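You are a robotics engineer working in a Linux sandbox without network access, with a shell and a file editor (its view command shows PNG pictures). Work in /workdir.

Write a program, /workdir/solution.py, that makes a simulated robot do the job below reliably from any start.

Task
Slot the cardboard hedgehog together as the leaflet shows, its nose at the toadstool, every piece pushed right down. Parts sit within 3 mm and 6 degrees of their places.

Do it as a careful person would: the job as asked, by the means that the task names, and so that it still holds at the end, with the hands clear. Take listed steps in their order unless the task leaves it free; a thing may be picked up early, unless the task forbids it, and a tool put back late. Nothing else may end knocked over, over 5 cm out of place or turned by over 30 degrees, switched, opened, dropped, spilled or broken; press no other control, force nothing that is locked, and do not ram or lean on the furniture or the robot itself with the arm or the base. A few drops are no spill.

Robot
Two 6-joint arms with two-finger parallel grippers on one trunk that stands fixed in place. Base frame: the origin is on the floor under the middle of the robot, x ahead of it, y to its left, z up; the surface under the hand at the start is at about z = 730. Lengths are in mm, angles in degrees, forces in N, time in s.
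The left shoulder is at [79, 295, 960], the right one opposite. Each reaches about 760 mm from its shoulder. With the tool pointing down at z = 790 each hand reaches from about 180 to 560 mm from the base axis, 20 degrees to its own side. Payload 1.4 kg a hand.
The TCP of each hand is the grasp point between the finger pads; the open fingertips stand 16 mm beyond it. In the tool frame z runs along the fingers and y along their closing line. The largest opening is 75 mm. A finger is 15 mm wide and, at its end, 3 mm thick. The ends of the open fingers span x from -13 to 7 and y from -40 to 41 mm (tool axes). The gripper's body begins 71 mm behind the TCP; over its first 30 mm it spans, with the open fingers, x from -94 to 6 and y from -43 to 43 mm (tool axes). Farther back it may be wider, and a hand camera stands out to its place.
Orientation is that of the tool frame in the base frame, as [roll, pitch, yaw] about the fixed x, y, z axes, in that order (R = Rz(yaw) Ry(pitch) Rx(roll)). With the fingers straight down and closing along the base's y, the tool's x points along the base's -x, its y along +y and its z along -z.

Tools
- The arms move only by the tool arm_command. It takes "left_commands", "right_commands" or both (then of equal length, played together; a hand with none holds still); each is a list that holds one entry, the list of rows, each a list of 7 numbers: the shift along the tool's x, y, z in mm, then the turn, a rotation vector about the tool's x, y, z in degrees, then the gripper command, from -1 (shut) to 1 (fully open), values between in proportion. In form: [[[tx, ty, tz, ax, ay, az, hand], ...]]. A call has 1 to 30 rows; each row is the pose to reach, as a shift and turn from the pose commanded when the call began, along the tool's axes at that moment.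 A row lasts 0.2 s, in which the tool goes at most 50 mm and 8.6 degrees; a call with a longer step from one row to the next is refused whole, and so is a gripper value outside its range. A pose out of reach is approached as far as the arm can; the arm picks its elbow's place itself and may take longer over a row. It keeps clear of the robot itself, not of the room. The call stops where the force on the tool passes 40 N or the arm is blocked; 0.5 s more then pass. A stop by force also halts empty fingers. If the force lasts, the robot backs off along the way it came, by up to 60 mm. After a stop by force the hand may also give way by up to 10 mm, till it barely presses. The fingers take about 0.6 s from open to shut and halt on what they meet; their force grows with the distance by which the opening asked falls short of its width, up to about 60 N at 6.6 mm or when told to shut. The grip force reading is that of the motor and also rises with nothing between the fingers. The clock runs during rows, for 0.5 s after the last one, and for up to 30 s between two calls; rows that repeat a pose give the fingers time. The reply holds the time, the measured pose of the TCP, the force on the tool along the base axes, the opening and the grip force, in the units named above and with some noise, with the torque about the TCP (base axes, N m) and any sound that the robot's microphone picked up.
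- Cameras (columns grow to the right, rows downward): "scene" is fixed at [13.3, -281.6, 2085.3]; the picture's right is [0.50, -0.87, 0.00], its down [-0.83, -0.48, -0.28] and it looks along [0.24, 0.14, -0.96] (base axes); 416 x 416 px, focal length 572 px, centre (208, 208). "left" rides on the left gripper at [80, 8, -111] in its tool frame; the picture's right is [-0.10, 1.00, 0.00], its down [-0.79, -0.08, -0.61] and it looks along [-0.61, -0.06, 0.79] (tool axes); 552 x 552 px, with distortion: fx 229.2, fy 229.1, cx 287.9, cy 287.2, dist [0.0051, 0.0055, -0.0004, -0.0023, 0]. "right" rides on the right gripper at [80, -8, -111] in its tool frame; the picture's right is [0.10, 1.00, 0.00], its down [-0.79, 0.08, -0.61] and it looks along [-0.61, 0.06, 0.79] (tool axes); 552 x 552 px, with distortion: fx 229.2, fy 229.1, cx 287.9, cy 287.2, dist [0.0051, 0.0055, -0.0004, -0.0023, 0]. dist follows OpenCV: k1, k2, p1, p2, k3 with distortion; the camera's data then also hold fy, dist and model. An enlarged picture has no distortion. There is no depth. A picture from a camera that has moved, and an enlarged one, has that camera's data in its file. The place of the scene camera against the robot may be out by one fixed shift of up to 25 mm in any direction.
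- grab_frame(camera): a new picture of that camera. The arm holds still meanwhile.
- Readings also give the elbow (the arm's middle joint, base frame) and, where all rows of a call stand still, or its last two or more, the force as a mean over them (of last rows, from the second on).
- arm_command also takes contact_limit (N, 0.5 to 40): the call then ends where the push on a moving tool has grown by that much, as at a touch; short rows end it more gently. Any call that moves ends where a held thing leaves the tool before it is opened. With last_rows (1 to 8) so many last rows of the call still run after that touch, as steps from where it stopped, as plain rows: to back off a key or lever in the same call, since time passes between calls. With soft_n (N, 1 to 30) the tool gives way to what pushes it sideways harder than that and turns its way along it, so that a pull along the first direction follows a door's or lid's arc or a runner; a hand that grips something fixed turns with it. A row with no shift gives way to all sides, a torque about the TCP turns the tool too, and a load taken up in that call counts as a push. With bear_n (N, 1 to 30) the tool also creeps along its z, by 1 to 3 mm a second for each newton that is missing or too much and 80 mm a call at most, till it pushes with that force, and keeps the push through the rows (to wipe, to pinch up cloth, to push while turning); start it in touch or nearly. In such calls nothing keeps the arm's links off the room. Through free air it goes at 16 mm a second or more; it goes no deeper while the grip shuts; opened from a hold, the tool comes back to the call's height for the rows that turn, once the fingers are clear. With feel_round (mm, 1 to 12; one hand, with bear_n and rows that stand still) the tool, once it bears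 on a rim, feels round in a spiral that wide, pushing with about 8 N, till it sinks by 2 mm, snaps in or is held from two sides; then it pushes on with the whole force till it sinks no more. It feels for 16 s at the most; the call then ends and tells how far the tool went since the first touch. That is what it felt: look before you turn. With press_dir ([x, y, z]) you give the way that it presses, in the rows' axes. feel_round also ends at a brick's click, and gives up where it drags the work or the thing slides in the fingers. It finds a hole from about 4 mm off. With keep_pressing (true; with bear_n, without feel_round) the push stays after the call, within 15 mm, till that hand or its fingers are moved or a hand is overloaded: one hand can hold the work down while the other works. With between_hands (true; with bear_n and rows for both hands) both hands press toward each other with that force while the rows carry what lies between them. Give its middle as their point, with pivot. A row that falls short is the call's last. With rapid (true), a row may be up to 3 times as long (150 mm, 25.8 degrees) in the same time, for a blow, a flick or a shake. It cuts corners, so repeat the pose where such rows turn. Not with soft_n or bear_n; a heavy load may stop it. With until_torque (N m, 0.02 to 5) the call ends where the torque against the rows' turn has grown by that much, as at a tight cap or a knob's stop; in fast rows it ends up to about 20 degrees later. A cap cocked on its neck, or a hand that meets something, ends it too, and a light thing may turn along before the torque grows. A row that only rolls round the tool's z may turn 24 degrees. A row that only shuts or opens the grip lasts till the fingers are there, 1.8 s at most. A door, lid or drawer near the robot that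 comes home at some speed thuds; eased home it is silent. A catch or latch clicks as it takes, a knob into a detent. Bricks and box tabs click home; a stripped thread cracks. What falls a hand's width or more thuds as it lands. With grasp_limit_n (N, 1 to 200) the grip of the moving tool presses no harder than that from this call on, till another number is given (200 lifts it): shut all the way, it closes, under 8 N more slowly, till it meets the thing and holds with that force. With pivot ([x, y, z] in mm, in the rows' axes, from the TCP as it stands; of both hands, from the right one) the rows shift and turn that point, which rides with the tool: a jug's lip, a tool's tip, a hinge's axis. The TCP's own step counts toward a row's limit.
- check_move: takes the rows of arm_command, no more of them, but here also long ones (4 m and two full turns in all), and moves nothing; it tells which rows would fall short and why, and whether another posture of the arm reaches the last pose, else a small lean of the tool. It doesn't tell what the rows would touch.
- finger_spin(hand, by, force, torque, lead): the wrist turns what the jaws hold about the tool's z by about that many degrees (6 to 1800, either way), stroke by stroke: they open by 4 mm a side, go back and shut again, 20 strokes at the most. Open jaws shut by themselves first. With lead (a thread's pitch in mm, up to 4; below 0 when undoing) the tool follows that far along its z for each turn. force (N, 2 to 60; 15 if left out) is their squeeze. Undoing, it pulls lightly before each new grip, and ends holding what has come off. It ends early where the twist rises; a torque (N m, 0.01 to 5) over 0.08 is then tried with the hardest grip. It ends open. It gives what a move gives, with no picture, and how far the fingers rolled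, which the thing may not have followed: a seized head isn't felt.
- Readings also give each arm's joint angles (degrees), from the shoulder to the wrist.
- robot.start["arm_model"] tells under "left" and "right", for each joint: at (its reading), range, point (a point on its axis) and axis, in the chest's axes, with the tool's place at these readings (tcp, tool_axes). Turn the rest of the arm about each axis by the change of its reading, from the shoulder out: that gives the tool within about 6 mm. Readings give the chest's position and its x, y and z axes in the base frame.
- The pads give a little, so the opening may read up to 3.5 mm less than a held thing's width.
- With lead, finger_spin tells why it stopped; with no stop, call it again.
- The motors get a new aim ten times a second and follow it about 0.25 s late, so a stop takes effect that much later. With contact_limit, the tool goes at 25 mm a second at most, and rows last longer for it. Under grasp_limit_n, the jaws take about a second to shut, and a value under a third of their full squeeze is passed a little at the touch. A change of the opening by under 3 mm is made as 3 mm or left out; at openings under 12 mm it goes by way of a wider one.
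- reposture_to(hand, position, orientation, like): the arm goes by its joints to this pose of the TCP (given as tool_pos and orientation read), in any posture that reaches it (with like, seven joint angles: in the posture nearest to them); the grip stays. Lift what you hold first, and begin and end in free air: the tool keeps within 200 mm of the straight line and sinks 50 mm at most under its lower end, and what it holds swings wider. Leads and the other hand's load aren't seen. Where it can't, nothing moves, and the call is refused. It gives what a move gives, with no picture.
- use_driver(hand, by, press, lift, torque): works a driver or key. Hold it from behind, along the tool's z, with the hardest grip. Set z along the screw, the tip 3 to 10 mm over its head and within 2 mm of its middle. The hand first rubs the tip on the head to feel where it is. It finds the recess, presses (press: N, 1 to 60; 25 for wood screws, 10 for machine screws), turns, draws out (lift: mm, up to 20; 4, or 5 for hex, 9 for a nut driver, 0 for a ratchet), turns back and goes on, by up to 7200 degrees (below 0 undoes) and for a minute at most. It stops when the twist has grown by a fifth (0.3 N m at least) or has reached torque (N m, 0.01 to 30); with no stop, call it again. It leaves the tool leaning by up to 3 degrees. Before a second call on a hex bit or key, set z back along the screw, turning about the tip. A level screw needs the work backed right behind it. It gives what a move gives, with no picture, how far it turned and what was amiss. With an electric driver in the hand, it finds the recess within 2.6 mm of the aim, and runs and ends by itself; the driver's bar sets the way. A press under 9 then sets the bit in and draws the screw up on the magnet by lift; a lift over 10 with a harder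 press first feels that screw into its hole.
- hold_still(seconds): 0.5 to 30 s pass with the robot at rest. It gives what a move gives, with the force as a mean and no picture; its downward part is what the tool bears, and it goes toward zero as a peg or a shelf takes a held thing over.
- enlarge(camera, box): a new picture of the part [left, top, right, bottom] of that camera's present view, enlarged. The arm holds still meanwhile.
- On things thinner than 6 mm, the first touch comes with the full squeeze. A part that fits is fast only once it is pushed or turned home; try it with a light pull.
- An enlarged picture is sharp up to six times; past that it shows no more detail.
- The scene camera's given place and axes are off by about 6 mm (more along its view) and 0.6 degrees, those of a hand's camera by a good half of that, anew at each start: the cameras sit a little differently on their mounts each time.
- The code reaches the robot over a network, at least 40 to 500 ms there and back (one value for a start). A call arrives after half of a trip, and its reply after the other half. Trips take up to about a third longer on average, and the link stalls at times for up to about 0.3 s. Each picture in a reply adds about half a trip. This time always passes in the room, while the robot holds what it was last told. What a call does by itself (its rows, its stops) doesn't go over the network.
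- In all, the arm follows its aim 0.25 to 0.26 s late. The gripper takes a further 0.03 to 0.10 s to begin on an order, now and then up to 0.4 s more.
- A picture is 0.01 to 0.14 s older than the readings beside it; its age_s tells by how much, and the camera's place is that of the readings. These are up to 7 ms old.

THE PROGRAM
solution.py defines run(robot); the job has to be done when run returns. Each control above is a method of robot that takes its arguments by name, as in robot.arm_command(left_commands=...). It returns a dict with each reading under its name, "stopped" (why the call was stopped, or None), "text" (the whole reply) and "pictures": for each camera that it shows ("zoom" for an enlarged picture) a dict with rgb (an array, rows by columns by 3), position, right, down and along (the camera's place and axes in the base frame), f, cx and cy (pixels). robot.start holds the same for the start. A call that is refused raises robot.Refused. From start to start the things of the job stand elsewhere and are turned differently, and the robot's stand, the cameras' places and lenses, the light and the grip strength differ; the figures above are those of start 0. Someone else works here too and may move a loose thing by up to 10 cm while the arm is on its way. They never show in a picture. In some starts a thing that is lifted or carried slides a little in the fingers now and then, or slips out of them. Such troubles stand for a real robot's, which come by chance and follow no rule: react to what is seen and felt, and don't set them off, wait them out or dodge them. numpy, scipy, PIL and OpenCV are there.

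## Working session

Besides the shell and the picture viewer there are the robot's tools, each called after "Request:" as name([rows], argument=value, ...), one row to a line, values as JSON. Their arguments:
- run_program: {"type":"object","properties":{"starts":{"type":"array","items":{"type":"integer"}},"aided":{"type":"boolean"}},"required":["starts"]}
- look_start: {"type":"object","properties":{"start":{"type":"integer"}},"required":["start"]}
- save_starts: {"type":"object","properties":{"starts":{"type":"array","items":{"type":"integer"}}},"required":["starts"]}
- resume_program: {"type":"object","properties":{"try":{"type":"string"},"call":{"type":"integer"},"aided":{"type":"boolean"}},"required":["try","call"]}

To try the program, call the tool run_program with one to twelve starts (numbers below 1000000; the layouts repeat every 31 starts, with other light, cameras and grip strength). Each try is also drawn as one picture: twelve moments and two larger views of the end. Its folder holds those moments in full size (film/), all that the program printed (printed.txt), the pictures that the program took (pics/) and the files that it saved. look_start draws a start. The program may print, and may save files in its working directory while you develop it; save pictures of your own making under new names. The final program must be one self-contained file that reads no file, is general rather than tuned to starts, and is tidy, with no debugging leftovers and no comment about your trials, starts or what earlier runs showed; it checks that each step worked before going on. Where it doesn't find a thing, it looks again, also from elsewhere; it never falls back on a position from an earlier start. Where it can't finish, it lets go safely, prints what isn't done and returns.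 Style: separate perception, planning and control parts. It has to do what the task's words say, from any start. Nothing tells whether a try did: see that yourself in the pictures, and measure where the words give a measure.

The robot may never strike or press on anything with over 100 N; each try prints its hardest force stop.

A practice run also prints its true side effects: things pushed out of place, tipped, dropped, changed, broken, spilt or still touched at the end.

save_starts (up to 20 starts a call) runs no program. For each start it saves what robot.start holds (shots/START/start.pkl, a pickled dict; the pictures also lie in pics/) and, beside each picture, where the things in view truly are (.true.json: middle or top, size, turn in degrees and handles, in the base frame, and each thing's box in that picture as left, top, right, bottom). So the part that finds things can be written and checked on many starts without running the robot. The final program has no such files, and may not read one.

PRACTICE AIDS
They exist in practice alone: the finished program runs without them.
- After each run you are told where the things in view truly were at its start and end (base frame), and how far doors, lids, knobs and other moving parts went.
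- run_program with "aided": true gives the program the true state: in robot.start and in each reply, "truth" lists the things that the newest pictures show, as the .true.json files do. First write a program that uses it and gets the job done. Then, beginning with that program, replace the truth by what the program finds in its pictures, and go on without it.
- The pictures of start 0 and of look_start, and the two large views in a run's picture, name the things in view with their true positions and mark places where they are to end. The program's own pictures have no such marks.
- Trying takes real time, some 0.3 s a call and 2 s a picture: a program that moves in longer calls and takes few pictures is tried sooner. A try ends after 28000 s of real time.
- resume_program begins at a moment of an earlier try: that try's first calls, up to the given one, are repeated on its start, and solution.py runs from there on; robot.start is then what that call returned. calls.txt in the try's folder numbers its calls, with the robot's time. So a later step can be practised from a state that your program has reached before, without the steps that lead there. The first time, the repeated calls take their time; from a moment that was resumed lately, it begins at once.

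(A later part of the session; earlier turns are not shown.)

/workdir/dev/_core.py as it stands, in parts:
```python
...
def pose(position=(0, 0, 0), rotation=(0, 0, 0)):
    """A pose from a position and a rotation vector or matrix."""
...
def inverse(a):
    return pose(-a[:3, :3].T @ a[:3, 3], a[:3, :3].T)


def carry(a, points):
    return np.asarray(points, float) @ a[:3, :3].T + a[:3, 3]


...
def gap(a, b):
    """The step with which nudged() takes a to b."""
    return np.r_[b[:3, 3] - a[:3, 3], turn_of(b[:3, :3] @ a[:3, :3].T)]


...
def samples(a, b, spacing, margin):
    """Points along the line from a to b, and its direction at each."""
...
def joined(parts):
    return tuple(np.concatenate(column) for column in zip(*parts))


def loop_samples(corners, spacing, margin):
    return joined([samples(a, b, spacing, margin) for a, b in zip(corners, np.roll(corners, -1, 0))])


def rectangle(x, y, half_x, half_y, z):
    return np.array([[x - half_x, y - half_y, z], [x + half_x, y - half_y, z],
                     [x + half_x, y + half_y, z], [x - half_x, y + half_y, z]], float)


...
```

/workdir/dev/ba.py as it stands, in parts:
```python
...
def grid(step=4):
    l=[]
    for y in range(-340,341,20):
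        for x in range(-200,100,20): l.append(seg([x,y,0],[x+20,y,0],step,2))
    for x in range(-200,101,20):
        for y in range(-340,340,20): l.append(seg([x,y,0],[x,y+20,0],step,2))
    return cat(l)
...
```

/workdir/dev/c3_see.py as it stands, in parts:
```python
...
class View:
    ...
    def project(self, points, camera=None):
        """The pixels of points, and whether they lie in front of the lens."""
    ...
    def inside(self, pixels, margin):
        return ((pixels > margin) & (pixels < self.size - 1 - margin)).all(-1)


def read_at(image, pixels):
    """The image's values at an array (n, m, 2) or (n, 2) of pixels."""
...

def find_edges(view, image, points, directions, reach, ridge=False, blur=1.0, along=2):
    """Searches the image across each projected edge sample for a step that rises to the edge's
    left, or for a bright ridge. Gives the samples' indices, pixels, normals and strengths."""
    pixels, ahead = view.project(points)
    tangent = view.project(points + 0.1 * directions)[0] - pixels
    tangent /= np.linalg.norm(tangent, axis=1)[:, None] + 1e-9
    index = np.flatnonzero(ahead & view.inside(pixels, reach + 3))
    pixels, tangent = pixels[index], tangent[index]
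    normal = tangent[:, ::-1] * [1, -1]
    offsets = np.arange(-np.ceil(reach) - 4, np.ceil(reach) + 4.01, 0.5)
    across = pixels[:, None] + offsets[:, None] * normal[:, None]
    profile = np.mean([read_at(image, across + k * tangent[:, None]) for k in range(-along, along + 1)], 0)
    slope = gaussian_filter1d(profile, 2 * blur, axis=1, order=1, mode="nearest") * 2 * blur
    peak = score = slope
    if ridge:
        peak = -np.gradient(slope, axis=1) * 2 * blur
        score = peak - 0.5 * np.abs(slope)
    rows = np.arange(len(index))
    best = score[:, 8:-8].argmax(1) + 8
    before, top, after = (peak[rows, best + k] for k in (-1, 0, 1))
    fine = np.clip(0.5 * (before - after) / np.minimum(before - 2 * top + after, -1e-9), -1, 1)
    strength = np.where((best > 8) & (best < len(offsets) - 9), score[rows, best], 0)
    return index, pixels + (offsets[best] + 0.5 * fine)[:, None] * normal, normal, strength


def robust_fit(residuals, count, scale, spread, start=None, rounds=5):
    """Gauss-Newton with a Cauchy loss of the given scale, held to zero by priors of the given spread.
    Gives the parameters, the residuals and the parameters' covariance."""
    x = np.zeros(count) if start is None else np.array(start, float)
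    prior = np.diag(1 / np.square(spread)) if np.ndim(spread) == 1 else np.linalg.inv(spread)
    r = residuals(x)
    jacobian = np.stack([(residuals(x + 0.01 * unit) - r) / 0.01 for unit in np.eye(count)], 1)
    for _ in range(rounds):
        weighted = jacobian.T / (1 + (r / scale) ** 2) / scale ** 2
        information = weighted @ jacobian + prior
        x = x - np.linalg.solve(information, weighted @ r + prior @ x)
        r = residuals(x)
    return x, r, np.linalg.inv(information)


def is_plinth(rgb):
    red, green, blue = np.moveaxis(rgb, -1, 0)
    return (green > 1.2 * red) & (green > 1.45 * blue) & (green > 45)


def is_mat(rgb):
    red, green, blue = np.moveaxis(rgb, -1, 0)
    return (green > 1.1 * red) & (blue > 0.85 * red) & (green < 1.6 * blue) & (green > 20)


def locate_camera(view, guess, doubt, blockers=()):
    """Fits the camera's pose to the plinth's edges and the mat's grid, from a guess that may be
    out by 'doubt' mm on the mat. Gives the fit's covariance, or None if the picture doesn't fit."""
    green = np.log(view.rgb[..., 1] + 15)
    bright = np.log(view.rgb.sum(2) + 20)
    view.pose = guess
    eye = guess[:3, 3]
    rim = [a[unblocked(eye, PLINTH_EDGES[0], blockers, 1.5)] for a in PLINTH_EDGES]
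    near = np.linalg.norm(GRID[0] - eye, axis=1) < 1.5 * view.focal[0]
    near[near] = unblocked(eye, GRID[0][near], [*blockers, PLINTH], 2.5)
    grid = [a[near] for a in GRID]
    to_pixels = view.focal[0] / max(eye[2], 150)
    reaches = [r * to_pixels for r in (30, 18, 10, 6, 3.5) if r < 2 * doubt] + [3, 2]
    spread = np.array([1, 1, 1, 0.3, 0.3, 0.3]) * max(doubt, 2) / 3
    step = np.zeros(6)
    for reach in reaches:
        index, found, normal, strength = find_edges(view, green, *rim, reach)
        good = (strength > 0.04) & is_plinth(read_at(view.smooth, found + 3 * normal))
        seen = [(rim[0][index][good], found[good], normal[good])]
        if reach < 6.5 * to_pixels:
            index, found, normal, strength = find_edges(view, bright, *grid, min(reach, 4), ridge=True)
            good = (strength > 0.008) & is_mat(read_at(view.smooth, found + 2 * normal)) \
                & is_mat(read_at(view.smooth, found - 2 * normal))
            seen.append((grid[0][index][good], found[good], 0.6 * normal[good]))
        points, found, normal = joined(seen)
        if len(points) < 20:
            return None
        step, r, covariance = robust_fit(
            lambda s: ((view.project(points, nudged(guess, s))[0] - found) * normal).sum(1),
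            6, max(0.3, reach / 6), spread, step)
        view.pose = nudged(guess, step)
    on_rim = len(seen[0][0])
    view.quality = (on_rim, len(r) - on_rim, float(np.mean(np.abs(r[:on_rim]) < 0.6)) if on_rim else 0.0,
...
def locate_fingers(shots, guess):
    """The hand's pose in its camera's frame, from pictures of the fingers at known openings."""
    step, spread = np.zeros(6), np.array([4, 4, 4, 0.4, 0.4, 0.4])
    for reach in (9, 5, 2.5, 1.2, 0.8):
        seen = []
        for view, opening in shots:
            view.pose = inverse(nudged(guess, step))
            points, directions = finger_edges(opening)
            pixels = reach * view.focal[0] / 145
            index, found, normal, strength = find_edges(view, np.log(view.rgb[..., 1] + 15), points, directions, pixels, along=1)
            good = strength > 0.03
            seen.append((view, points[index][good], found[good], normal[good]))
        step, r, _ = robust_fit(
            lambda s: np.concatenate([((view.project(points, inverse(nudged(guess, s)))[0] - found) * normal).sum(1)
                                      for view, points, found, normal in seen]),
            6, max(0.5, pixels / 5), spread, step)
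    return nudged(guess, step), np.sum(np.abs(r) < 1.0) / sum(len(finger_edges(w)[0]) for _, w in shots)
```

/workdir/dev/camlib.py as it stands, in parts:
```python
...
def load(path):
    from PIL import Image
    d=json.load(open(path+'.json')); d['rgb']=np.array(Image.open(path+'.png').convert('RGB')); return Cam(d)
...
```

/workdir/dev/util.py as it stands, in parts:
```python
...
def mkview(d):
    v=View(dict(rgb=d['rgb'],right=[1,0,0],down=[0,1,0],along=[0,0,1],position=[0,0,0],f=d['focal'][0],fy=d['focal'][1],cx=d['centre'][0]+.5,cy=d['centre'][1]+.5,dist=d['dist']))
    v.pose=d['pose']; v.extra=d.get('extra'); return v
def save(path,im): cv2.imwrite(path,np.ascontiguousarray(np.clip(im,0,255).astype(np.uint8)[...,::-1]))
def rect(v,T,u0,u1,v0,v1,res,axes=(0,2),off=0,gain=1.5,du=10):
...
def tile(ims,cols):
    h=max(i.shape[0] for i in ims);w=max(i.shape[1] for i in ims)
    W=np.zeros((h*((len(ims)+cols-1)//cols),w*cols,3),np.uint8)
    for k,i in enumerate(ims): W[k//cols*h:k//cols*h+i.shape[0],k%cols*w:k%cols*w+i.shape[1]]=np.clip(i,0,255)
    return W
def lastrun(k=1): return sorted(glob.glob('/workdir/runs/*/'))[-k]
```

Request:
run_program(starts=[5])

```text
start 5: the program ran to its end; ended at 355 s after 258 calls; force stops 0; side effects: none; picture: runs/011_start5/film.png
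truly, at the start (base frame, mm): leg arch middle [500.0, 260.0, 778.0], turned -90.0 degrees; leg arch middle [500.0, -360.0, 778.0], turned -90.0 degrees; hedgehog flank middle [350.0, -43.0, 773.0], turned -90.0 degrees; hedgehog flank middle [295.0, -43.0, 773.0], turned -90.0 degrees; yellow spiny rib middle [500.0, 170.0, 777.0], turned -90.0 degrees; orange spiny rib middle [500.0, 125.0, 781.0], turned -90.0 degrees; red spiny rib middle [335.0, 215.0, 785.0], turned -90.0 degrees; brown spiny rib middle [335.0, 125.0, 788.0], turned -90.0 degrees; brown spiny rib middle [335.0, -315.0, 788.0], turned -90.0 degrees; red spiny rib middle [335.0, -225.0, 785.0], turned -90.0 degrees; orange spiny rib middle [500.0, -270.0, 781.0], turned -90.0 degrees; yellow spiny rib middle [335.0, -270.0, 777.0], turned -90.0 degrees; ear piece middle [500.0, 215.0, 775.0], turned -90.0 degrees; nose piece middle [500.0, -225.0, 767.0], turned -90.0 degrees; card apple middle [335.0, -360.0, 783.0], turned 0.0 degrees; card toadstool middle [335.0, 260.0, 776.0], turned 0.0 degrees
truly, at the end (base frame, mm): leg arch middle [500.0, 260.0, 778.0], turned -90.0 degrees; leg arch middle [363.0, -418.0, 745.0], turned -90.0 degrees; hedgehog flank middle [295.0, -43.0, 773.0], turned -90.0 degrees; yellow spiny rib middle [500.0, 170.0, 777.0], turned -90.0 degrees; orange spiny rib middle [500.0, 125.0, 781.0], turned -90.0 degrees; red spiny rib middle [335.0, 215.0, 785.0], turned -90.0 degrees; brown spiny rib middle [335.0, 125.0, 788.0], turned -90.0 degrees; red spiny rib middle [366.0, -433.0, 745.0], turned -90.0 degrees; ear piece middle [357.0, 366.0, 755.0], turned -75.0 degrees; nose piece middle [361.0, -453.0, 743.0], turned -90.0 degrees; card toadstool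 middle [351.0, 404.0, 732.0], turned 7.0 degrees; hedgehog board middle [415.0, -50.0, 747.0], turned -90.0 degrees; meadow plinth middle [475.0, -50.0, 759.0], turned -90.0 degrees; hedgehog leaflet middle [695.0, 68.0, 863.0], turned -90.0 degrees
   729.     0.95   0.98] [0.12 0.12 0.07 0.02 0.03 0.01]
left look [-0.1  0.  -0.   0.  -0.   0. ] [243.   134.     0.86   0.84] [0.21 0.16 0.18 0.03 0.04 0.03]
right look [ 3.6  3.4  0.1 -0.2 -0.1 -0.2] [245.   351.     0.98   0.97] [0.12 0.13 0.08 0.03 0.03 0.01]
right look [-0.7  1.3  0.1 -0.1 -0.   0.2] [202.   279.     0.97   0.96] [0.08 0.1  0.07 0.03 0.02 0.01]
right look [ 0.  -0.1  0.1 -0.  -0.  -0. ] [173.   214.     0.92   0.95] [0.08 0.1  0.07 0.03 0.03 0.02]
right look [-0.2 -0.2 -0.1  0.   0.   0. ] [194.   245.     0.92   0.96] [0.08 0.09 0.07 0.03 0.03 0.01]
flank grip [ 0.9 -0.7  0.2 -0.  -0.1  0.1] 4.1 58.0
right look [-0.7 -0.6  0.2 -0.2 -0.1 -0.1] [210.   752.     0.94   0.95] [0.11 0.11 0.06 0.02 0.03 0.01]
left look [ 0.5  0.8 -0.2 -0.1 -0.   0. ] [200.   137.     0.9    0.91] [0.24 0.2  0.22 0.05 0.04 0.03]
left look [ 0.1  0.3 -0.1 -0.   0.  -0. ] [200.   139.     0.93   0.85] [0.24 0.21 0.22 0.05 0.04 0.03]
left look [ 0.1  0.1  0.  -0.   0.  -0. ] [200.   139.     0.92   0.85] [0.24 0.21 0.22 0.05 0.04 0.03]
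right look [-0.5  2.2  1.9 -0.1  0.  -0. ] [240.   136.     1.     0.97] [0.23 0.15 0.2  0.03 0.04 0.03]
left look [ 0.3 -2.2  1.3 -0.1 -0.1 -0.1] [111.   304.     0.85   0.91] [0.22 0.18 0.13 0.04 0.06 0.02]
left look [ 0.6  0.4 -0.4 -0.  -0.1 -0. ] [ 73.   269.     0.86   0.88] [0.15 0.12 0.1  0.04 0.06 0.02]
left look [ 1.   1.5  0.2 -0.   0.2  0.2] [ 50.   250.     0.84   0.84] [0.14 0.12 0.09 0.04 0.06 0.02]
left look [ 0.   0.2  0.2  0.   0.  -0. ] [ 56.   267.     0.86   0.84] [0.13 0.11 0.09 0.04 0.06 0.02]
ear grip [-0.4 -0.8  0.3 -0.1  0.1 -0.1] 4.1 58.2
left look [-2.6 -0.7 -3.2  0.3 -0.2 -0.2] [243.   528.     0.73   0.94] [0.09 0.12 0.09 0.02 0.03 0.01]
right look [0.2 0.1 0.1 0.  0.  0. ] [240.   135.     1.     0.97] [0.23 0.14 0.19 0.03 0.04 0.03]
left look [ 1.4 -0.3  1.3 -0.4 -0.2  0.3] [243.   371.     0.68   0.9 ] [0.2  0.14 0.19 0.03 0.05 0.02]
left look [-1.1 -1.4 -0.6  0.1 -0.4 -0.1] [182.   357.     0.83   0.86] [0.14 0.12 0.14 0.03 0.04 0.02]
left look [ 0.9  0.5  0.3  0.1  0.1 -0.1] [108.   319.     0.72   0.9 ] [0.15 0.13 0.14 0.04 0.05 0.02]
left look [ 0.3  0.5 -0.3  0.  -0.1  0.2] [110.   286.     0.85   0.88] [0.15 0.14 0.14 0.04 0.05 0.02]
toad grip [ 0.3 -0.5  0.1 -0.3 -0.1 -0.1] 3.9 58.5
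left look [-1.  -0.2 -0.7  0.3  0.6 -0.2] [221.   599.     0.74   0.92] [0.12 0.13 0.08 0.03 0.03 0.01]
right look [-0.1  0.2 -0.1 -0.  -0.   0. ] [239.   139.     1.     0.98] [0.22 0.14 0.19 0.03 0.04 0.03]
```

```bash
cd /workdir; d=$(ls -d runs/*/ | tail -1); grep -v look $d/printed.txt | head -24 | cut -c1-200; python3 - <<'E'
import sys; sys.path.insert(0,'dev')
from util import *
o=pickle.load(open(lastrun()+'out.pkl','rb'))
ims=[]
for n,w,h in (('arch',88,57),('nose',44,35),('apple',56,66),('ear',61,51),('toad',38,52),('yellow',100,53)):
    if n not in o: continue
    v=mkview(o[n]); S=v.extra; sg=np.sign(carry(inverse(S),v.pose[:3,3])[1])
    ims.append(rect(v,S,-55,55,-5,72,.135,(0,2),2.5*sg,2.0,10))
save('pics/m.png',tile(ims,2))
E
```

```text
[-0.77  2.93  1.19 -0.03 -0.13  0.25] 0.9186046511627907
[ 2.7   4.43  0.13 -0.63 -0.05 -0.  ] 0.872093023255814
arch grip [ 0.9  0.3 -0.3 -0.2  0.1  0.2] 4.0 57.5
brown grip [ 0.2  0.5 -0.5  0.2  0.1  0.1] 4.3 58.5
red grip [-0.6  0.  -0.7  0.2  0.1  0.2] 4.2 58.2
orange grip [ 0.3 -0.3  0.6 -0.1  0.1  0. ] 4.4 57.6
yellow grip [-0.  -0.5 -1.8 -0.1  0.1 -0.2] 4.2 57.9
nose grip [ 0.3  0.2 -0.8  0.   0.   0.1] 4.3 57.7
apple grip [-0.8 -1.1 -1.2  0.   0.  -0. ] 4.3 58.1
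flank grip [ 0.9 -0.7  0.2 -0.  -0.1  0.1] 4.1 58.0
ear grip [-0.4 -0.8  0.3 -0.1  0.1 -0.1] 4.1 58.2
toad grip [ 0.3 -0.5  0.1 -0.3 -0.1 -0.1] 3.9 58.5
```

View /workdir/pics/m.png

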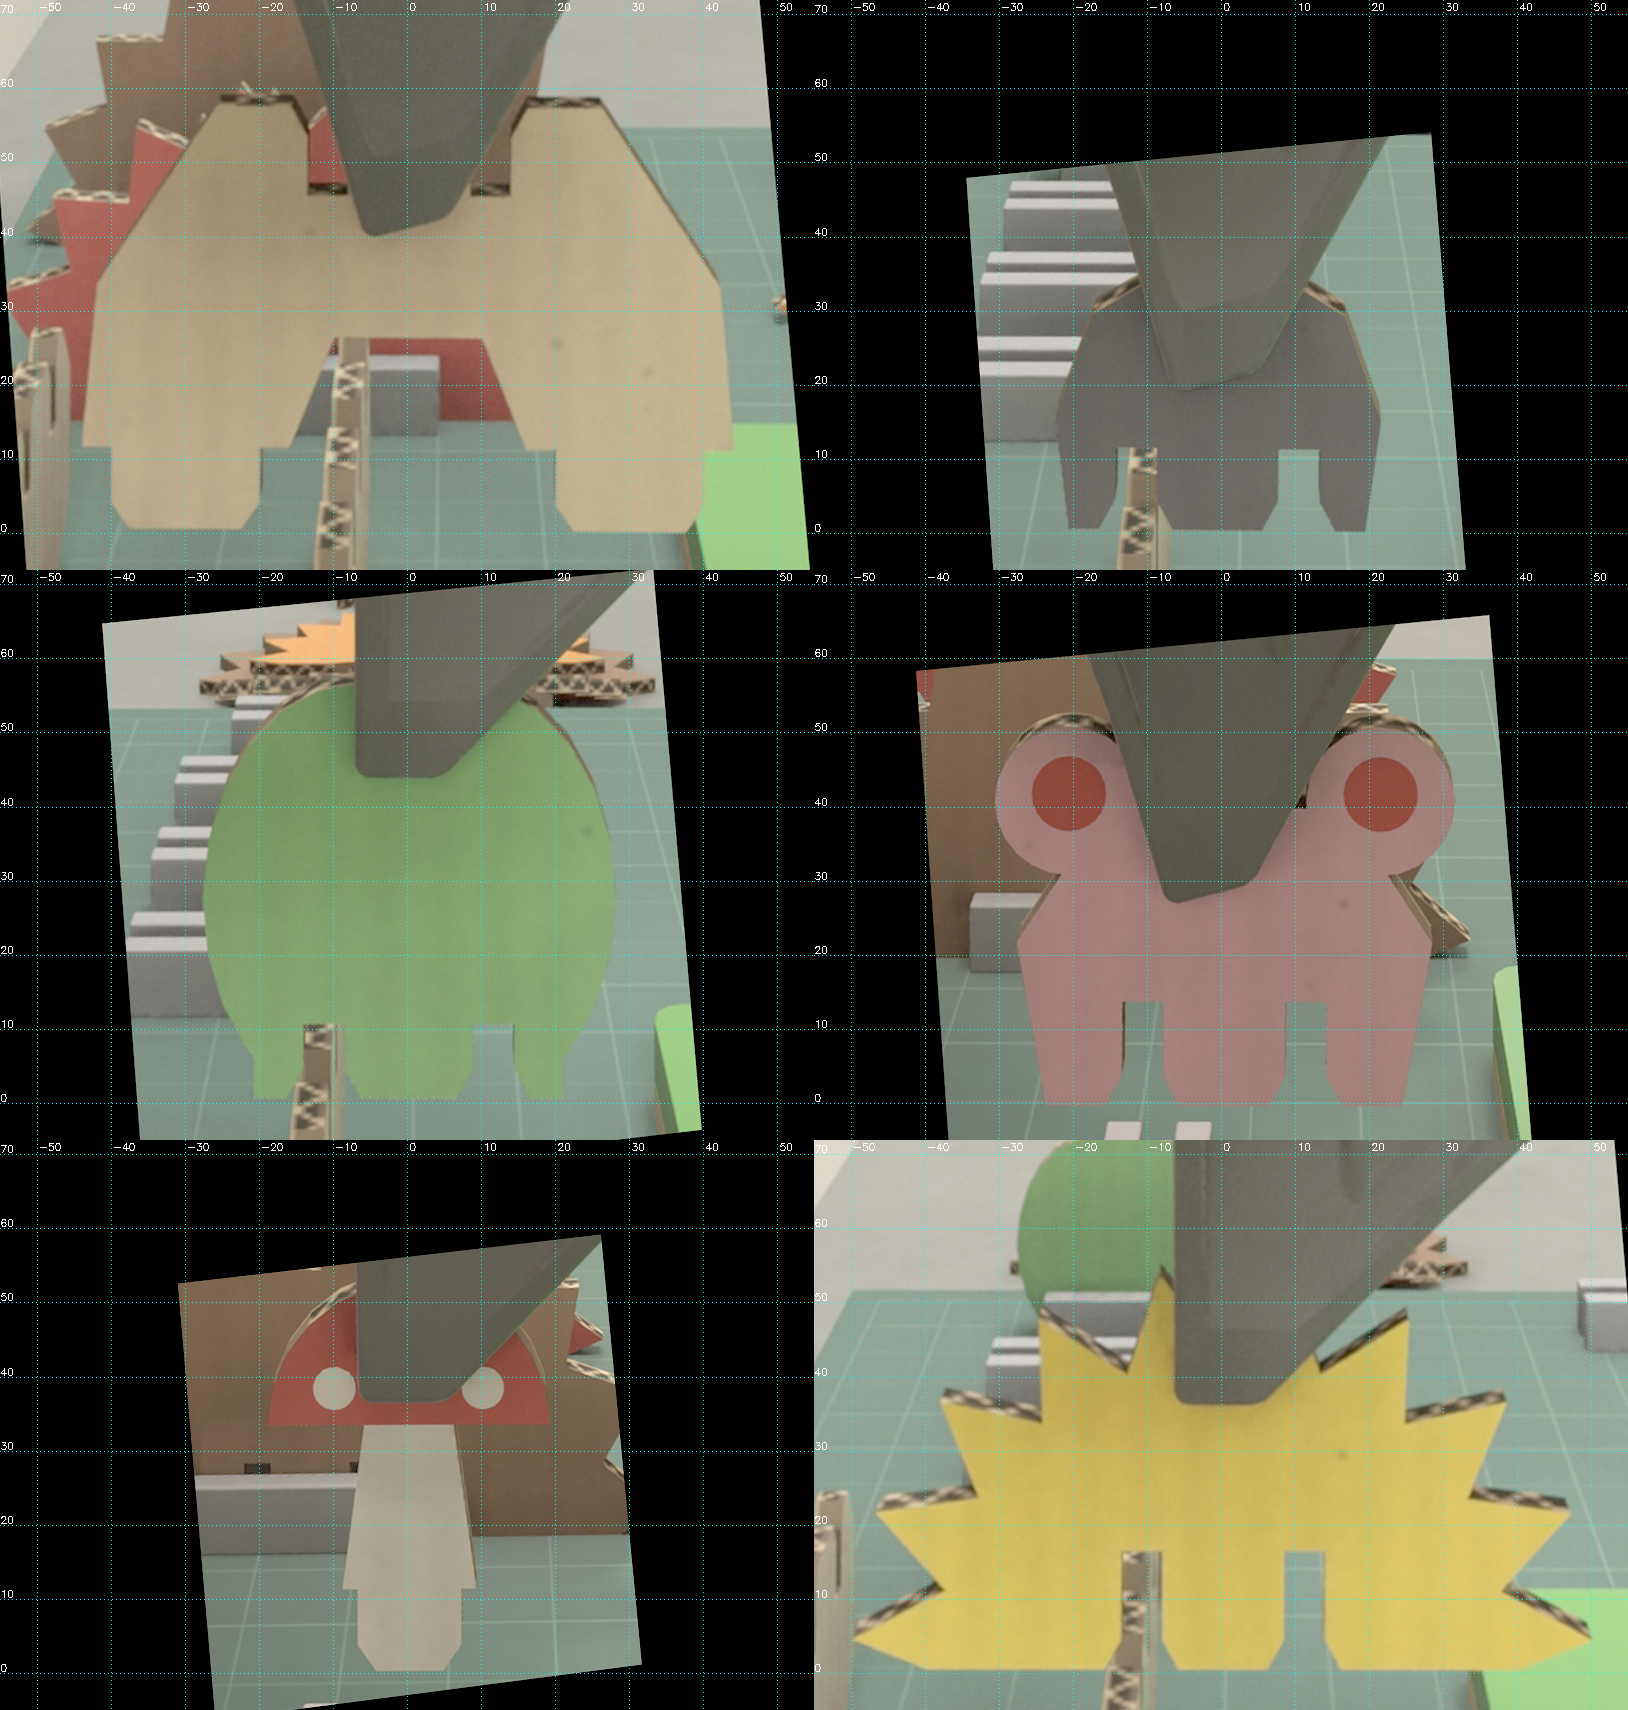

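```bash
cd /workdir; python3 - <<'E'
import sys; sys.path.insert(0,'dev')
from util import *
o=pickle.load(open(lastrun()+'out.pkl','rb'))
ims=[]
for n,u0,u1,h in (('brown',-80,80,82),('red',-80,80,82),('orange',-80,80,68),('flank-70',-135,25,68),('flank70',-15,145,55),('flank',-80,80,55)):
    v=mkview(o[n]); S=v.extra; sg=np.sign(carry(inverse(S),v.pose[:3,3])[1])
    ims.append(rect(v,S,u0,u1,-5,h,.195,(0,2),2.5*sg,2.0,10))
save('pics/m.png',np.vstack([tile(ims[:2],2),tile(ims[2:4],2),tile(ims[4:],2)]))
E
```

```text
(no output)
```

View /workdir/pics/m.png

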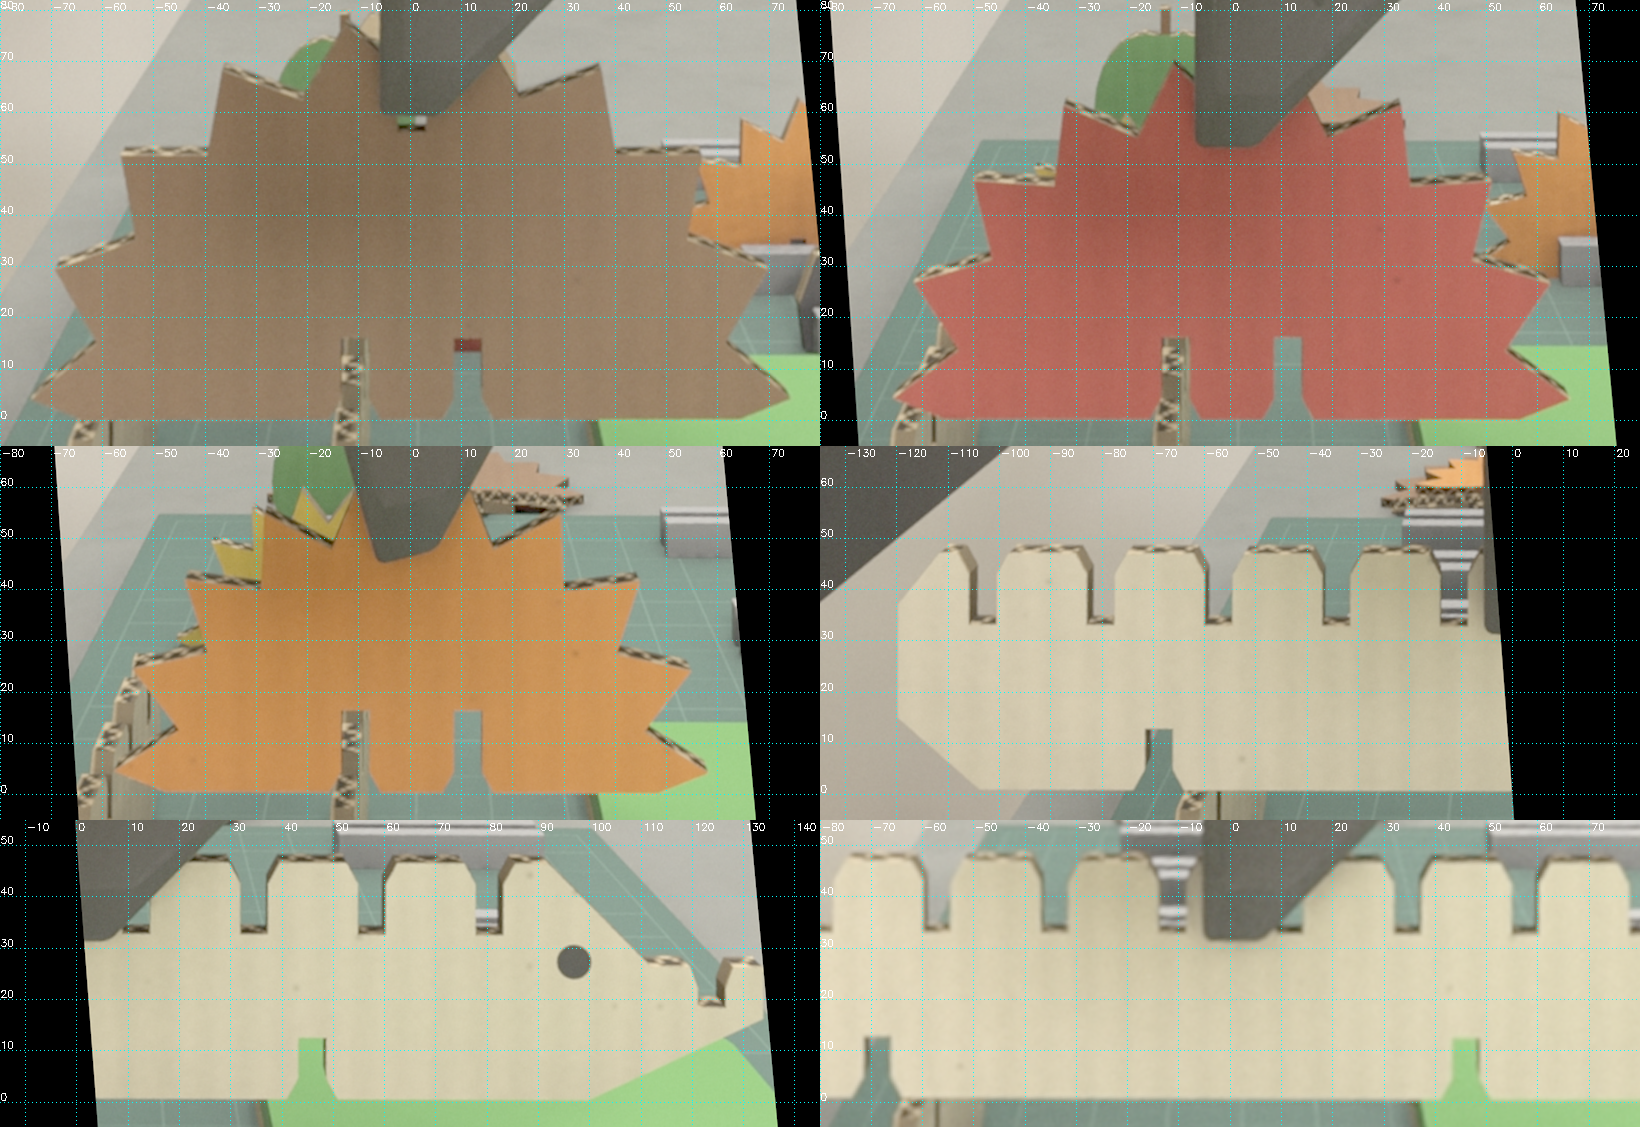

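```bash
cd /workdir; cat > dev/c2_kit.py <<'E'
# ======================================================================================
# The kit: shapes of the pieces and where the leaflet puts them
# ======================================================================================

CARD = 5.0
PLINTH_TOP = 18.0
RIB_SLOTS = [80.5 - 23 * k for k in range(9)]
LEG_SLOTS = [46.0, -69.0]
NOSE_SLOT = 123.0
FLANK_SIDE = 11.0
TOADSTOOL_SLOT = (-46.0, 112.0)
FINGER_FACE = 6.5
FINGER_OUTLINE = [(1.0, 12.3), (2.3, 12.3), (7.3, -14.5), (17.9, -40)]


class Slab:
    """A flat shape: an outline in its x-z plane, counter-clockwise, with a thickness along its y."""

    def __init__(self, outline, thickness=CARD):
        self.outline = np.array(outline, float)
        self.half = thickness / 2
        (left, bottom), (right, top) = self.outline.min(0), self.outline.max(0)
        self.low, self.high = np.array([left, -self.half, bottom]), np.array([right, self.half, top])
        self._corner = np.array([left, bottom]) - 15
        mask = np.zeros(np.ceil([2 * (top - bottom) + 60, 2 * (right - left) + 60]).astype(int), np.uint8)
        cv2.fillPoly(mask, [np.round((self.outline - self._corner) * 32).astype(np.int32)], 1, shift=4)
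        self._distance = (cv2.distanceTransform(1 - mask, cv2.DIST_L2, 5) - cv2.distanceTransform(mask, cv2.DIST_L2, 5)) / 2

    def beside(self, points):
        """How far points lie outside the outline (negative inside), exact up to 15 mm."""
        return read_at(self._distance, (points[..., ::2] - self._corner) * 2)

    def distance(self, points):
        return np.maximum(self.beside(points), np.abs(points[..., 1]) - self.half)

    def face_points(self, spacing, margin):
        """A lattice of points in the middle plane, at least 'margin' inside the outline."""
        x, z = np.meshgrid(np.arange(self.low[0], self.high[0], spacing), np.arange(self.low[2], self.high[2], spacing))
        points = np.stack([x.ravel(), 0 * x.ravel(), z.ravel()], 1)
        return points[self.beside(points) < -margin]


def block(length, thickness, height):
    return Slab([(-length / 2, 0), (length / 2, 0), (length / 2, height), (-length / 2, height)], thickness)


def slot(x, mouth, end):
    """The corners of a slot with a flared mouth, for an outline that runs counter-clockwise."""
    way = np.sign(end - mouth)
    side = [(5.0, mouth), (2.8, mouth + 4.2 * way), (2.8, end)]
    return [(x - way * dx, z) for dx, z in side] + [(x + way * dx, z) for dx, z in side[::-1]]


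def mirrored(half):
    return list(half) + [(-x, z) for x, z in half[::-1] if x > 0]


def arc(x, z, radius, angles):
    return [(x + radius * np.cos(a), z + radius * np.sin(a)) for a in np.radians(angles)]


def rib(radius, notch=()):
    spines = [arc(0, 4, radius - 11 * (k % 2), [10 * k])[0] for k in range(9)]
    return Slab(mirrored(slot(FLANK_SIDE, 0, 16) + [(radius - 10, 0)] + spines + list(notch or [(0, radius - 7)])))


SHAPES = {
    "leg arch": Slab(mirrored([(10, 26), (16, 11), (20, 11), (20, 3.5), (22.2, 0), (37.8, 0), (40, 3.5), (40, 11),
                               (44, 11), (42, 33), (26, 57)] + slot(FLANK_SIDE, 57, 45))),
    "flank": Slab([(-104, 0)] + slot(LEG_SLOTS[1], 0, 12) + slot(LEG_SLOTS[0], 0, 12) + [(100, 0), (134, 16), (134, 26)]
                  + slot(NOSE_SLOT, 26, 18) + [(110, 26), (90, 46)] + [c for y in RIB_SLOTS for c in slot(y, 46, 32)]
                  + [(-111, 46), (-120, 36), (-120, 14)]),
    "brown rib": rib(74, notch=[(2.8, 69), (2.8, 57)]),
    "red rib": rib(66),
    "orange rib": rib(58),
    "yellow rib": rib(50),
    "nose": Slab(mirrored(slot(FLANK_SIDE, 0, 11) + [(20, 0), (22, 15), (17, 29), (7, 35)])),
    "ears": Slab(mirrored(slot(FLANK_SIDE, 0, 14) + [(24, 0), (28, 22)] + arc(21, 41, 10, np.linspace(-80, 188, 13)))),
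    "toadstool": Slab(mirrored([(4.4, 0), (7, 3.5), (7, 11), (9, 11), (6, 33)] + arc(0, 33, 19, np.linspace(0, 90, 7))[:-1] + [(0, 52)])),
    "apple": Slab(mirrored(slot(11.5, 0, 10) + [(21, 0), (21, 6)] + [(28 * x, 27 + 30 * z) for x, z in arc(0, 0, 1, range(-30, 76, 15))]
                           + [(2, 56), (2, 66)])),
}

PLINTH = (block(130, 270, PLINTH_TOP), np.eye(4))
PLINTH_EDGES = joined([loop_samples(rectangle(0, 0, 65, 135, PLINTH_TOP), 3.5, 10),
                       loop_samples(rectangle(*TOADSTOOL_SLOT, 2.8, 7.25, PLINTH_TOP)[::-1], 2.2, 1.3)]
                      + [loop_samples(rectangle(x, y, 10.25, 2.8, PLINTH_TOP)[::-1], 2.2, 1.3)
                         for x in (-30, 30) for y in LEG_SLOTS])
GRID = joined([samples((x, y, 0.2), (x + 20, y, 0.2), 5.5, 2)
               for x in np.arange(-210.2, 80, 20) for y in np.arange(-340.3, 341, 20)]
              + [samples((x, y, 0.2), (x, y + 20, 0.2), 5.5, 2)
                 for x in np.arange(-210.2, 91, 20) for y in np.arange(-340.3, 330, 20)])


def unblocked(eye, points, blockers, margin):
    """Which points the eye sees past the blockers, (slab, pose) pairs grown by a margin."""
    free = np.ones(len(points), bool)
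    for slab, place in blockers:
        back = inverse(place)
        origin = carry(back, eye)
        rays = carry(back, points) - origin
        rays[np.abs(rays) < 1e-9] = 1e-9
        grown = np.array([margin, max(margin, 0.2 - slab.half), margin])
        a, b = (slab.low - grown - origin) / rays, (slab.high + grown - origin) / rays
        enter, leave = np.maximum(np.minimum(a, b).max(1), 0), np.minimum(np.maximum(a, b).min(1), 1)
        hit = np.flatnonzero((leave > enter) & free)
        if len(hit):
            shares = enter[hit, None] + (leave - enter)[hit, None] * np.linspace(0, 1, 16)
            free[hit] = slab.beside(origin + shares[..., None] * rays[hit, None]).min(1) > margin
    return free


def hand_parts(hand, opening):
    """The gripper as slabs: layers of the two wedge-shaped fingers, and the body."""
    parts = [(slab, hand @ pose((0, sign * (opening / 2 + y), 0))) for slab, y in FINGER_LAYERS for sign in (1, -1)]
    return parts + [(HAND_BODY, hand)]


def finger_layer(inner, outer, tip):
    return Slab([(7, -72), (7, tip), (tip - 22, tip), (-62, -40), (-62, -72)], outer - inner), (inner + outer) / 2


FINGER_LAYERS = [finger_layer(0, 4, 16), finger_layer(4, 7.5, 4), finger_layer(7.5, 13, -13),
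                 finger_layer(13, 21, -26), finger_layer(21, 33, -40)]
HAND_BODY = Slab([(8, -135), (8, -66), (-94, -66), (-94, -135)], 104)


E
python3 - <<'E'
s=open('dev/c3_see.py').read()
a=s.index('def find_edges'); b=s.index('def robust_fit')
s=s[:a]+'''class Probes:
    """Colour profiles across projected edge samples; their offsets grow towards the edge's left."""
    PAD = 10

    def __init__(self, view, points, directions, reach, along=2):
        pixels, ahead = view.project(points)
        tangent = view.project(points + 0.1 * directions)[0] - pixels
        tangent /= np.linalg.norm(tangent, axis=1)[:, None] + 1e-9
        self.index = np.flatnonzero(ahead & view.inside(pixels, reach + 3))
        self.points, self.pixels, tangent = points[self.index], pixels[self.index], tangent[self.index]
        self.normal = tangent[:, ::-1] * [1, -1]
        half = int(np.ceil(2 * reach)) + self.PAD
        self.offsets = np.arange(-half, half + 1) / 2
        across = self.pixels[:, None] + self.offsets[:, None] * self.normal[:, None]
        self.colours = np.mean([read_at(view.rgb, across + k * tangent[:, None]) for k in range(-along, along + 1)], 0)

    @staticmethod
    def slope(profiles):
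        return 2 * gaussian_filter1d(profiles, 2.0, axis=1, order=1, mode="nearest")

    def best(self, score, peak):
        """The pixel of each profile's highest score, centred on the top of 'peak' there, and that score."""
        rows = np.arange(len(score))
        at = score[:, self.PAD:-self.PAD].argmax(1) + self.PAD
        strength = np.where((at > self.PAD) & (at < len(self.offsets) - self.PAD - 1), score[rows, at], 0)
        for _ in range(2):
            at = at + np.stack([peak[rows, at + k] for k in (-1, 0, 1)]).argmax(0) - 1
        before, top, after = (peak[rows, at + k] for k in (-1, 0, 1))
        fine = np.clip(0.5 * (before - after) / np.minimum(before - 2 * top + after, -1e-9), -1, 1)
        return self.pixels + (self.offsets[at] + 0.5 * fine)[:, None] * self.normal, strength

    def steps(self):
        """Steps from dark to bright."""
        green = self.colours[..., 1]
        slope = self.slope(green) / (green.mean(1, keepdims=True) + 15)
        return self.best(slope, slope)

    def lines(self):
        """Thin bright lines."""
        bright = self.colours.sum(2)
        slope = self.slope(bright) / (bright.mean(1, keepdims=True) + 20)
        ridge = -2 * np.gradient(slope, axis=1)
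        return self.best(ridge - 0.5 * np.abs(slope), ridge)

    def borders(self, colour, shading):
        """Places where a material of this colour ends; 'shading' weighs a change of brightness."""
        change = self.slope(self.colours) / (0.5 * (colour + self.colours.mean(1, keepdims=True)) + 15)
        change = colour_size(change, shading)
        member = np.exp(-0.5 * (colour_size(np.log((self.colours + 15) / (colour + 15)), shading) / 0.16) ** 2)
        return self.best((np.roll(member, -5, 1) - np.roll(member, 5, 1)) * np.sqrt(change), change)


def colour_size(change, shading):
    """The size of a relative change of colour, with the change of brightness weighted apart."""
    level = change.mean(-1)
    return np.sqrt(((change - level[..., None]) ** 2).sum(-1) + (shading * level) ** 2)


'''+s[b:]
s=s.replace('''    green = np.log(view.rgb[..., 1] + 15)
    bright = np.log(view.rgb.sum(2) + 20)
''','')
s=s.replace('''        index, found, normal, strength = find_edges(view, green, *rim, reach)
        good = (strength > 0.04) & is_plinth(read_at(view.smooth, found + 3 * normal))
        seen = [(rim[0][index][good], found[good], normal[good])]
''','''        probes = Probes(view, *rim, reach)
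        found, strength = probes.steps()
        good = (strength > 0.035) & is_plinth(read_at(view.smooth, found + 3 * probes.normal))
        seen = [(probes.points[good], found[good], probes.normal[good])]
''')
s=s.replace('''            index, found, normal, strength = find_edges(view, bright, *grid, min(reach, 4), ridge=True)
            good = (strength > 0.008) & is_mat(read_at(view.smooth, found + 2 * normal)) \\
                & is_mat(read_at(view.smooth, found - 2 * normal))
            seen.append((grid[0][index][good], found[good], 0.6 * normal[good]))
''','''            probes = Probes(view, *grid, min(reach, 4))
            found, strength = probes.lines()
            good = (strength > 0.008) & is_mat(read_at(view.smooth, found + 2 * probes.normal)) \\
                & is_mat(read_at(view.smooth, found - 2 * probes.normal))
            seen.append((probes.points[good], found[good], probes.normal[good]))
''')
s=s.replace('''            index, found, normal, strength = find_edges(view, np.log(view.rgb[..., 1] + 15), points, directions, pixels, along=1)
            good = strength > 0.03
            seen.append((view, points[index][good], found[good], normal[good]))
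''','''            probes = Probes(view, points, directions, pixels, along=1)
            found, strength = probes.steps()
            good = strength > 0.03
            seen.append((view, probes.points[good], found[good], probes.normal[good]))
''')
s+='''def piece_edges(slab, eye, spacing):
    """The outline samples of a piece as an eye in its frame sees them, the material on their left:
    those that bound its near face, and those that bound its cut edge against the background."""
    near = 1.0 if eye[1] > 0 else -1.0
    corners = np.insert(slab.outline, 1, 0, axis=1)
    ahead = np.roll(corners, -1, 0) - corners
    facing = (np.cross(ahead, (0, -1, 0)) * (eye - corners)).sum(1) > 0
    front, back = np.array([0, near * slab.half, 0]), np.array([0, -near * slab.half, 0])
    face, cut = [], []
    for k, (a, b) in enumerate(zip(corners, corners + ahead)):
        if abs(eye[1]) > slab.half + 2:
            face.append(samples(a + front, b + front, spacing, 0.7))
        elif facing[k]:
            cut.append(samples(b + front, a + front, spacing, 0.7))
        if facing[k]:
            cut.append(samples(a + back, b + back, spacing, 0.7))
        if facing[k] != facing[k - 1] and np.cross(ahead[k - 1], ahead[k])[1] < 0:
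            ends = (a + front, a + back) if facing[k] else (a + back, a + front)
            cut.append(samples(*ends, 0.8, 0.8))
    result = []
    for parts in (face, cut):
        points, directions = joined(parts) if parts else (np.zeros((0, 3)), np.zeros((0, 3)))
        towards = (eye - points) / np.linalg.norm(eye - points, axis=1)[:, None]
        clear = unblocked(eye, points + 1.5 * towards, [(slab, np.eye(4))], -0.3)
        clear &= np.linalg.norm(np.cross(directions, towards), axis=1) > 0.3
        result.append((points[clear], -near * directions[clear]))
    return result


def material_colour(view, points, directions, inset):
    """The typical colour a little way in from edge samples."""
    probes = Probes(view, points, directions, inset, along=0)
    if len(probes.points) < 4:
        return None
    return np.median(read_at(view.smooth, probes.pixels + inset * probes.normal), axis=0)


def locate_piece(slab, sights, guess, spread):
    """Fits a piece's pose to its outline in pictures, given as (view, blockers) pairs. 'spread' tells how
    far it may be from the guess, along and about its own axes through its middle.
    Gives the pose, its standard errors and the share of the expected outline found in each picture."""
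    middle = pose((slab.low + slab.high) / 2)
    placed = lambda s: guess @ middle @ pose(s[:3], s[3:]) @ inverse(middle)
    size = np.linalg.norm(slab.high - slab.low) / 2
    doubt = 2.5 * (max(spread[:3]) + size * np.radians(max(spread[3:])))
    step, covariance = np.zeros(6), np.diag(np.square(spread))
    for reach in [r for r in (16, 10, 6, 3.5, 2.2) if r < doubt] + [1.4, 0.9, 0.9]:
        place, seen, expected = placed(step), [], []
        for number, (view, blockers) in enumerate(sights):
            eye = carry(inverse(place), view.pose[:3, 3])
            distance = np.linalg.norm(eye - middle[:3, 3])
            to_pixels = view.focal[0] / distance
            slant = abs(eye[1]) / distance
            expected.append(0)
            for (points, directions), is_face in zip(piece_edges(slab, eye, max(1.5, 3 / to_pixels)), (True, False)):
                width = 2 * slab.half * np.sqrt(1 - slant ** 2) if not is_face else 30 * slant
                if width * to_pixels < 4 or (not is_face and reach > 4 and slant > 0.3):
                    continue
                world, along = carry(place, points), directions @ place[:3, :3].T
                free = unblocked(view.pose[:3, 3], world, blockers, 1.0)
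                colour = material_colour(view, world[free], along[free], min(width / 2, max(3.0, reach)) * to_pixels)
                if colour is None:
                    continue
                pixels = max(2.0, (reach if slant > 0.3 else min(reach, 2.2)) * to_pixels)
                probes = Probes(view, world[free], along[free], pixels, along=1)
                found, strength = probes.borders(colour, 0.45 if is_face else 0.15)
                good = strength > 0.06
                expected[-1] += len(good)
                weight = 1 / max(0.4, pixels / 5, 0.15 * to_pixels)
                seen.append((view, points[free][probes.index][good], found[good], weight * probes.normal[good], number))
        if sum(len(s[1]) for s in seen) < 10:
            return guess, np.array(spread, float), [0.0] * len(sights)
        step, r, covariance = robust_fit(
            lambda s: np.concatenate([((view.project(carry(placed(s), points))[0] - found) * normal).sum(1)
                                      for view, points, found, normal, _ in seen]),
            6, 1.0, np.array(spread, float), step)
    source = np.concatenate([np.full(len(s[1]), s[4]) for s in seen])
    shares = [np.sum(np.abs(r[source == k]) < 2) / max(count, 10) for k, count in enumerate(expected)]
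    locate_piece.last = seen, r
    return placed(step), np.sqrt(np.diag(covariance)), shares


'''
open('dev/c3_see.py','w').write(s)
E
cat >> dev/util.py <<'E'
def draw(v,slab,T,scale=1,gamma=.6,seen=None,r=None):
    im=cv2.resize((255*(v.rgb/255)**gamma).astype(np.uint8),None,fx=scale,fy=scale,interpolation=cv2.INTER_CUBIC)
    P=lambda q:tuple((((q+.5)*scale-.5)*16).round().astype(int))
    for (p,d),col in zip(piece_edges(slab,carry(inverse(T),v.pose[:3,3]),1.5),((0,255,255),(255,0,255))):
        for q in v.project(carry(T,p))[0]:
            if np.abs(q).max()<3000: cv2.circle(im,P(q),8,col,-1,cv2.LINE_AA,4)
    if seen:
        k=0
        for s in seen:
            rr=r[k:k+len(s[1])];k+=len(s[1])
            if s[0] is v:
                for q,e in zip(s[2],rr): cv2.circle(im,P(q),12,(255,255,0) if abs(e)<2 else (255,0,0),-1,cv2.LINE_AA,4)
    return im
E
cat > dev/v2.py <<'E'
import sys; sys.path.insert(0,'dev')
from util import *
import time
o=pickle.load(open('runs/011_start5/out.pkl','rb'))
N=dict(arch='leg arch',flank='flank',brown='brown rib',red='red rib',orange='orange rib',yellow='yellow rib',nose='nose',ear='ears',toad='toadstool',apple='apple')
ims=[]
for n,k in N.items():
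    v=mkview(o[n]); S=v.extra; z=mkview(o[n+'_ownz'])
    F=pose((80,-8,-111),(-30.6,-27.8,81.15)) if n not in('ear','toad') else pose((80.8,8,-111),(-28.4,-31.35,91.85))
    H=z.pose@inverse(F)@(pose((2.7,4.43,.13),(-.63,-.05,0)) if n not in('ear','toad') else pose((-.77,2.93,1.19),(-.03,-.13,.25)))
    B=hand_parts(H,4.5); t=time.time()
    out=[]
    for si in ([(v,B)],[(z,B)],[(v,B),(z,B)]):
        T,sd,sh=locate_piece(SHAPES[k],si,S,[2,.5,2,.5,2,.5])
        out.append(f"{gap(np.eye(4),inverse(S)@T).round(1)} {np.round(sh,2)}")
    Ih=inverse(H)@T; c=carry(inverse(T),H[:3,3])
    print(n,*out,'| y',c[1].round(2),'n',np.degrees(Ih[[0,2],1]).round(2),round(time.time()-t,1))
    seen,r=locate_piece.last
    if n in sys.argv: ims+=[draw(v,SHAPES[k],T,1,seen=seen,r=r),draw(z,SHAPES[k],T,2,seen=seen,r=r)[:800,400:800]]
save('pics/m.png',np.vstack([tile(ims[::2],3),tile(ims[1::2],6)[:,:1656]]) if 0 else tile(ims[::2],3))
save('pics/m2.png',tile(ims[1::2],4))
E
python3 dev/v2.py arch brown nose ear toad apple
```

```text
arch [0.  0.4 0.6 0.2 0.3 0.3] [0.83] [ 0.6  0.3 -0.4 -0.2 -0.7  0.3] [0.74] [ 0.   0.3  0.6 -0.2  0.2  0.3] [0.82 0.74] | y 0.19 n [0.1  0.05] 0.2
flank [ 0.  -0.   0.5  1.2  0.2  0. ] [0.79] [ 0.1 -0.6  0.6 -0.1 -0.3  0.1] [0.78] [ 0.1 -0.5  0.4  0.   0.1  0.1] [0.69 0.77] | y 0.1 n [-0.03  0.06] 0.4
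brown [ 0.3 -1.  -0.4 -0.2  0.  -0.2] [0.66] [-0.6  0.3  0.7 -0.2  0.4 -0.1] [0.66] [ 0.2  0.3  0.3 -0.2  0.  -0.2] [0.57 0.67] | y 0.18 n [-0.34  0.49] 0.3
red [ 0.4 -2.3 -1.  -0.2 -0.1  0.4] [0.8] [-0.   0.1  1.1 -0.   0.1  0.1] [0.76] [ 0.3 -0.1  0.1 -0.2  0.2 -0.1] [0.67 0.76] | y 0.17 n [-0.42  0.44] 0.3
orange [ 0.2 -2.2 -0.8 -0.2  0.3 -0.1] [0.79] [-0.1 -0.   0.2  0.2  0.2 -0.1] [0.71] [ 0.2 -0.2  0.1  0.   0.3 -0.2] [0.7  0.71] | y 0.23 n [-0.3  0.1] 0.3
yellow [ 0.2 -1.8 -0.5 -0.2  0.2 -0.1] [0.86] [-0.  -0.3 -1.9 -0.2  1.3  0.1] [0.68] [ 0.2 -0.6  0.2 -0.2  0.2 -0.1] [0.8  0.67] | y 0.14 n [0.02 0.24] 0.2
nose [-0.6 -0.2  0.3  0.   0.6  0.1] [0.75] [-0.5  0.3 -0.2  0.   0.7 -0.1] [0.76] [-0.6  0.3  0.5  0.   0.6 -0.1] [0.74 0.79] | y 0.2 n [-0.26  0.17] 0.1
ear [ 0.4 -0.8  0.1 -0.1  0.1 -0. ] [0.83] [ 1.3 -0.7 -2.   0.3  1.3  0.3] [0.79] [ 0.4 -0.6  0.1  0.3  0.2  0.2] [0.82 0.8 ] | y 1.35 n [ 0.16 -0.32] 0.2
toad [ 0.4 -0.6  0.7 -0.5 -0.4  0.2] [0.58] [ 0.5 -0.6  0.9 -0.  -3.  -0.3] [0.55] [ 0.4 -0.8  0.8 -0.3 -0.3  0.3] [0.62 0.6 ] | y 1.35 n [0.32 0.09] 0.1
apple [ 0.2  0.7  1.   0.4  0.2 -0.1] [0.7] [-1.5 -0.7  1.4  0.1  1.2  0.4] [0.8] [ 0.2 -0.6  0.4  0.2  0.1  0.2] [0.67 0.78] | y -0.03 n [ 0.17 -0.03] 0.1
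```

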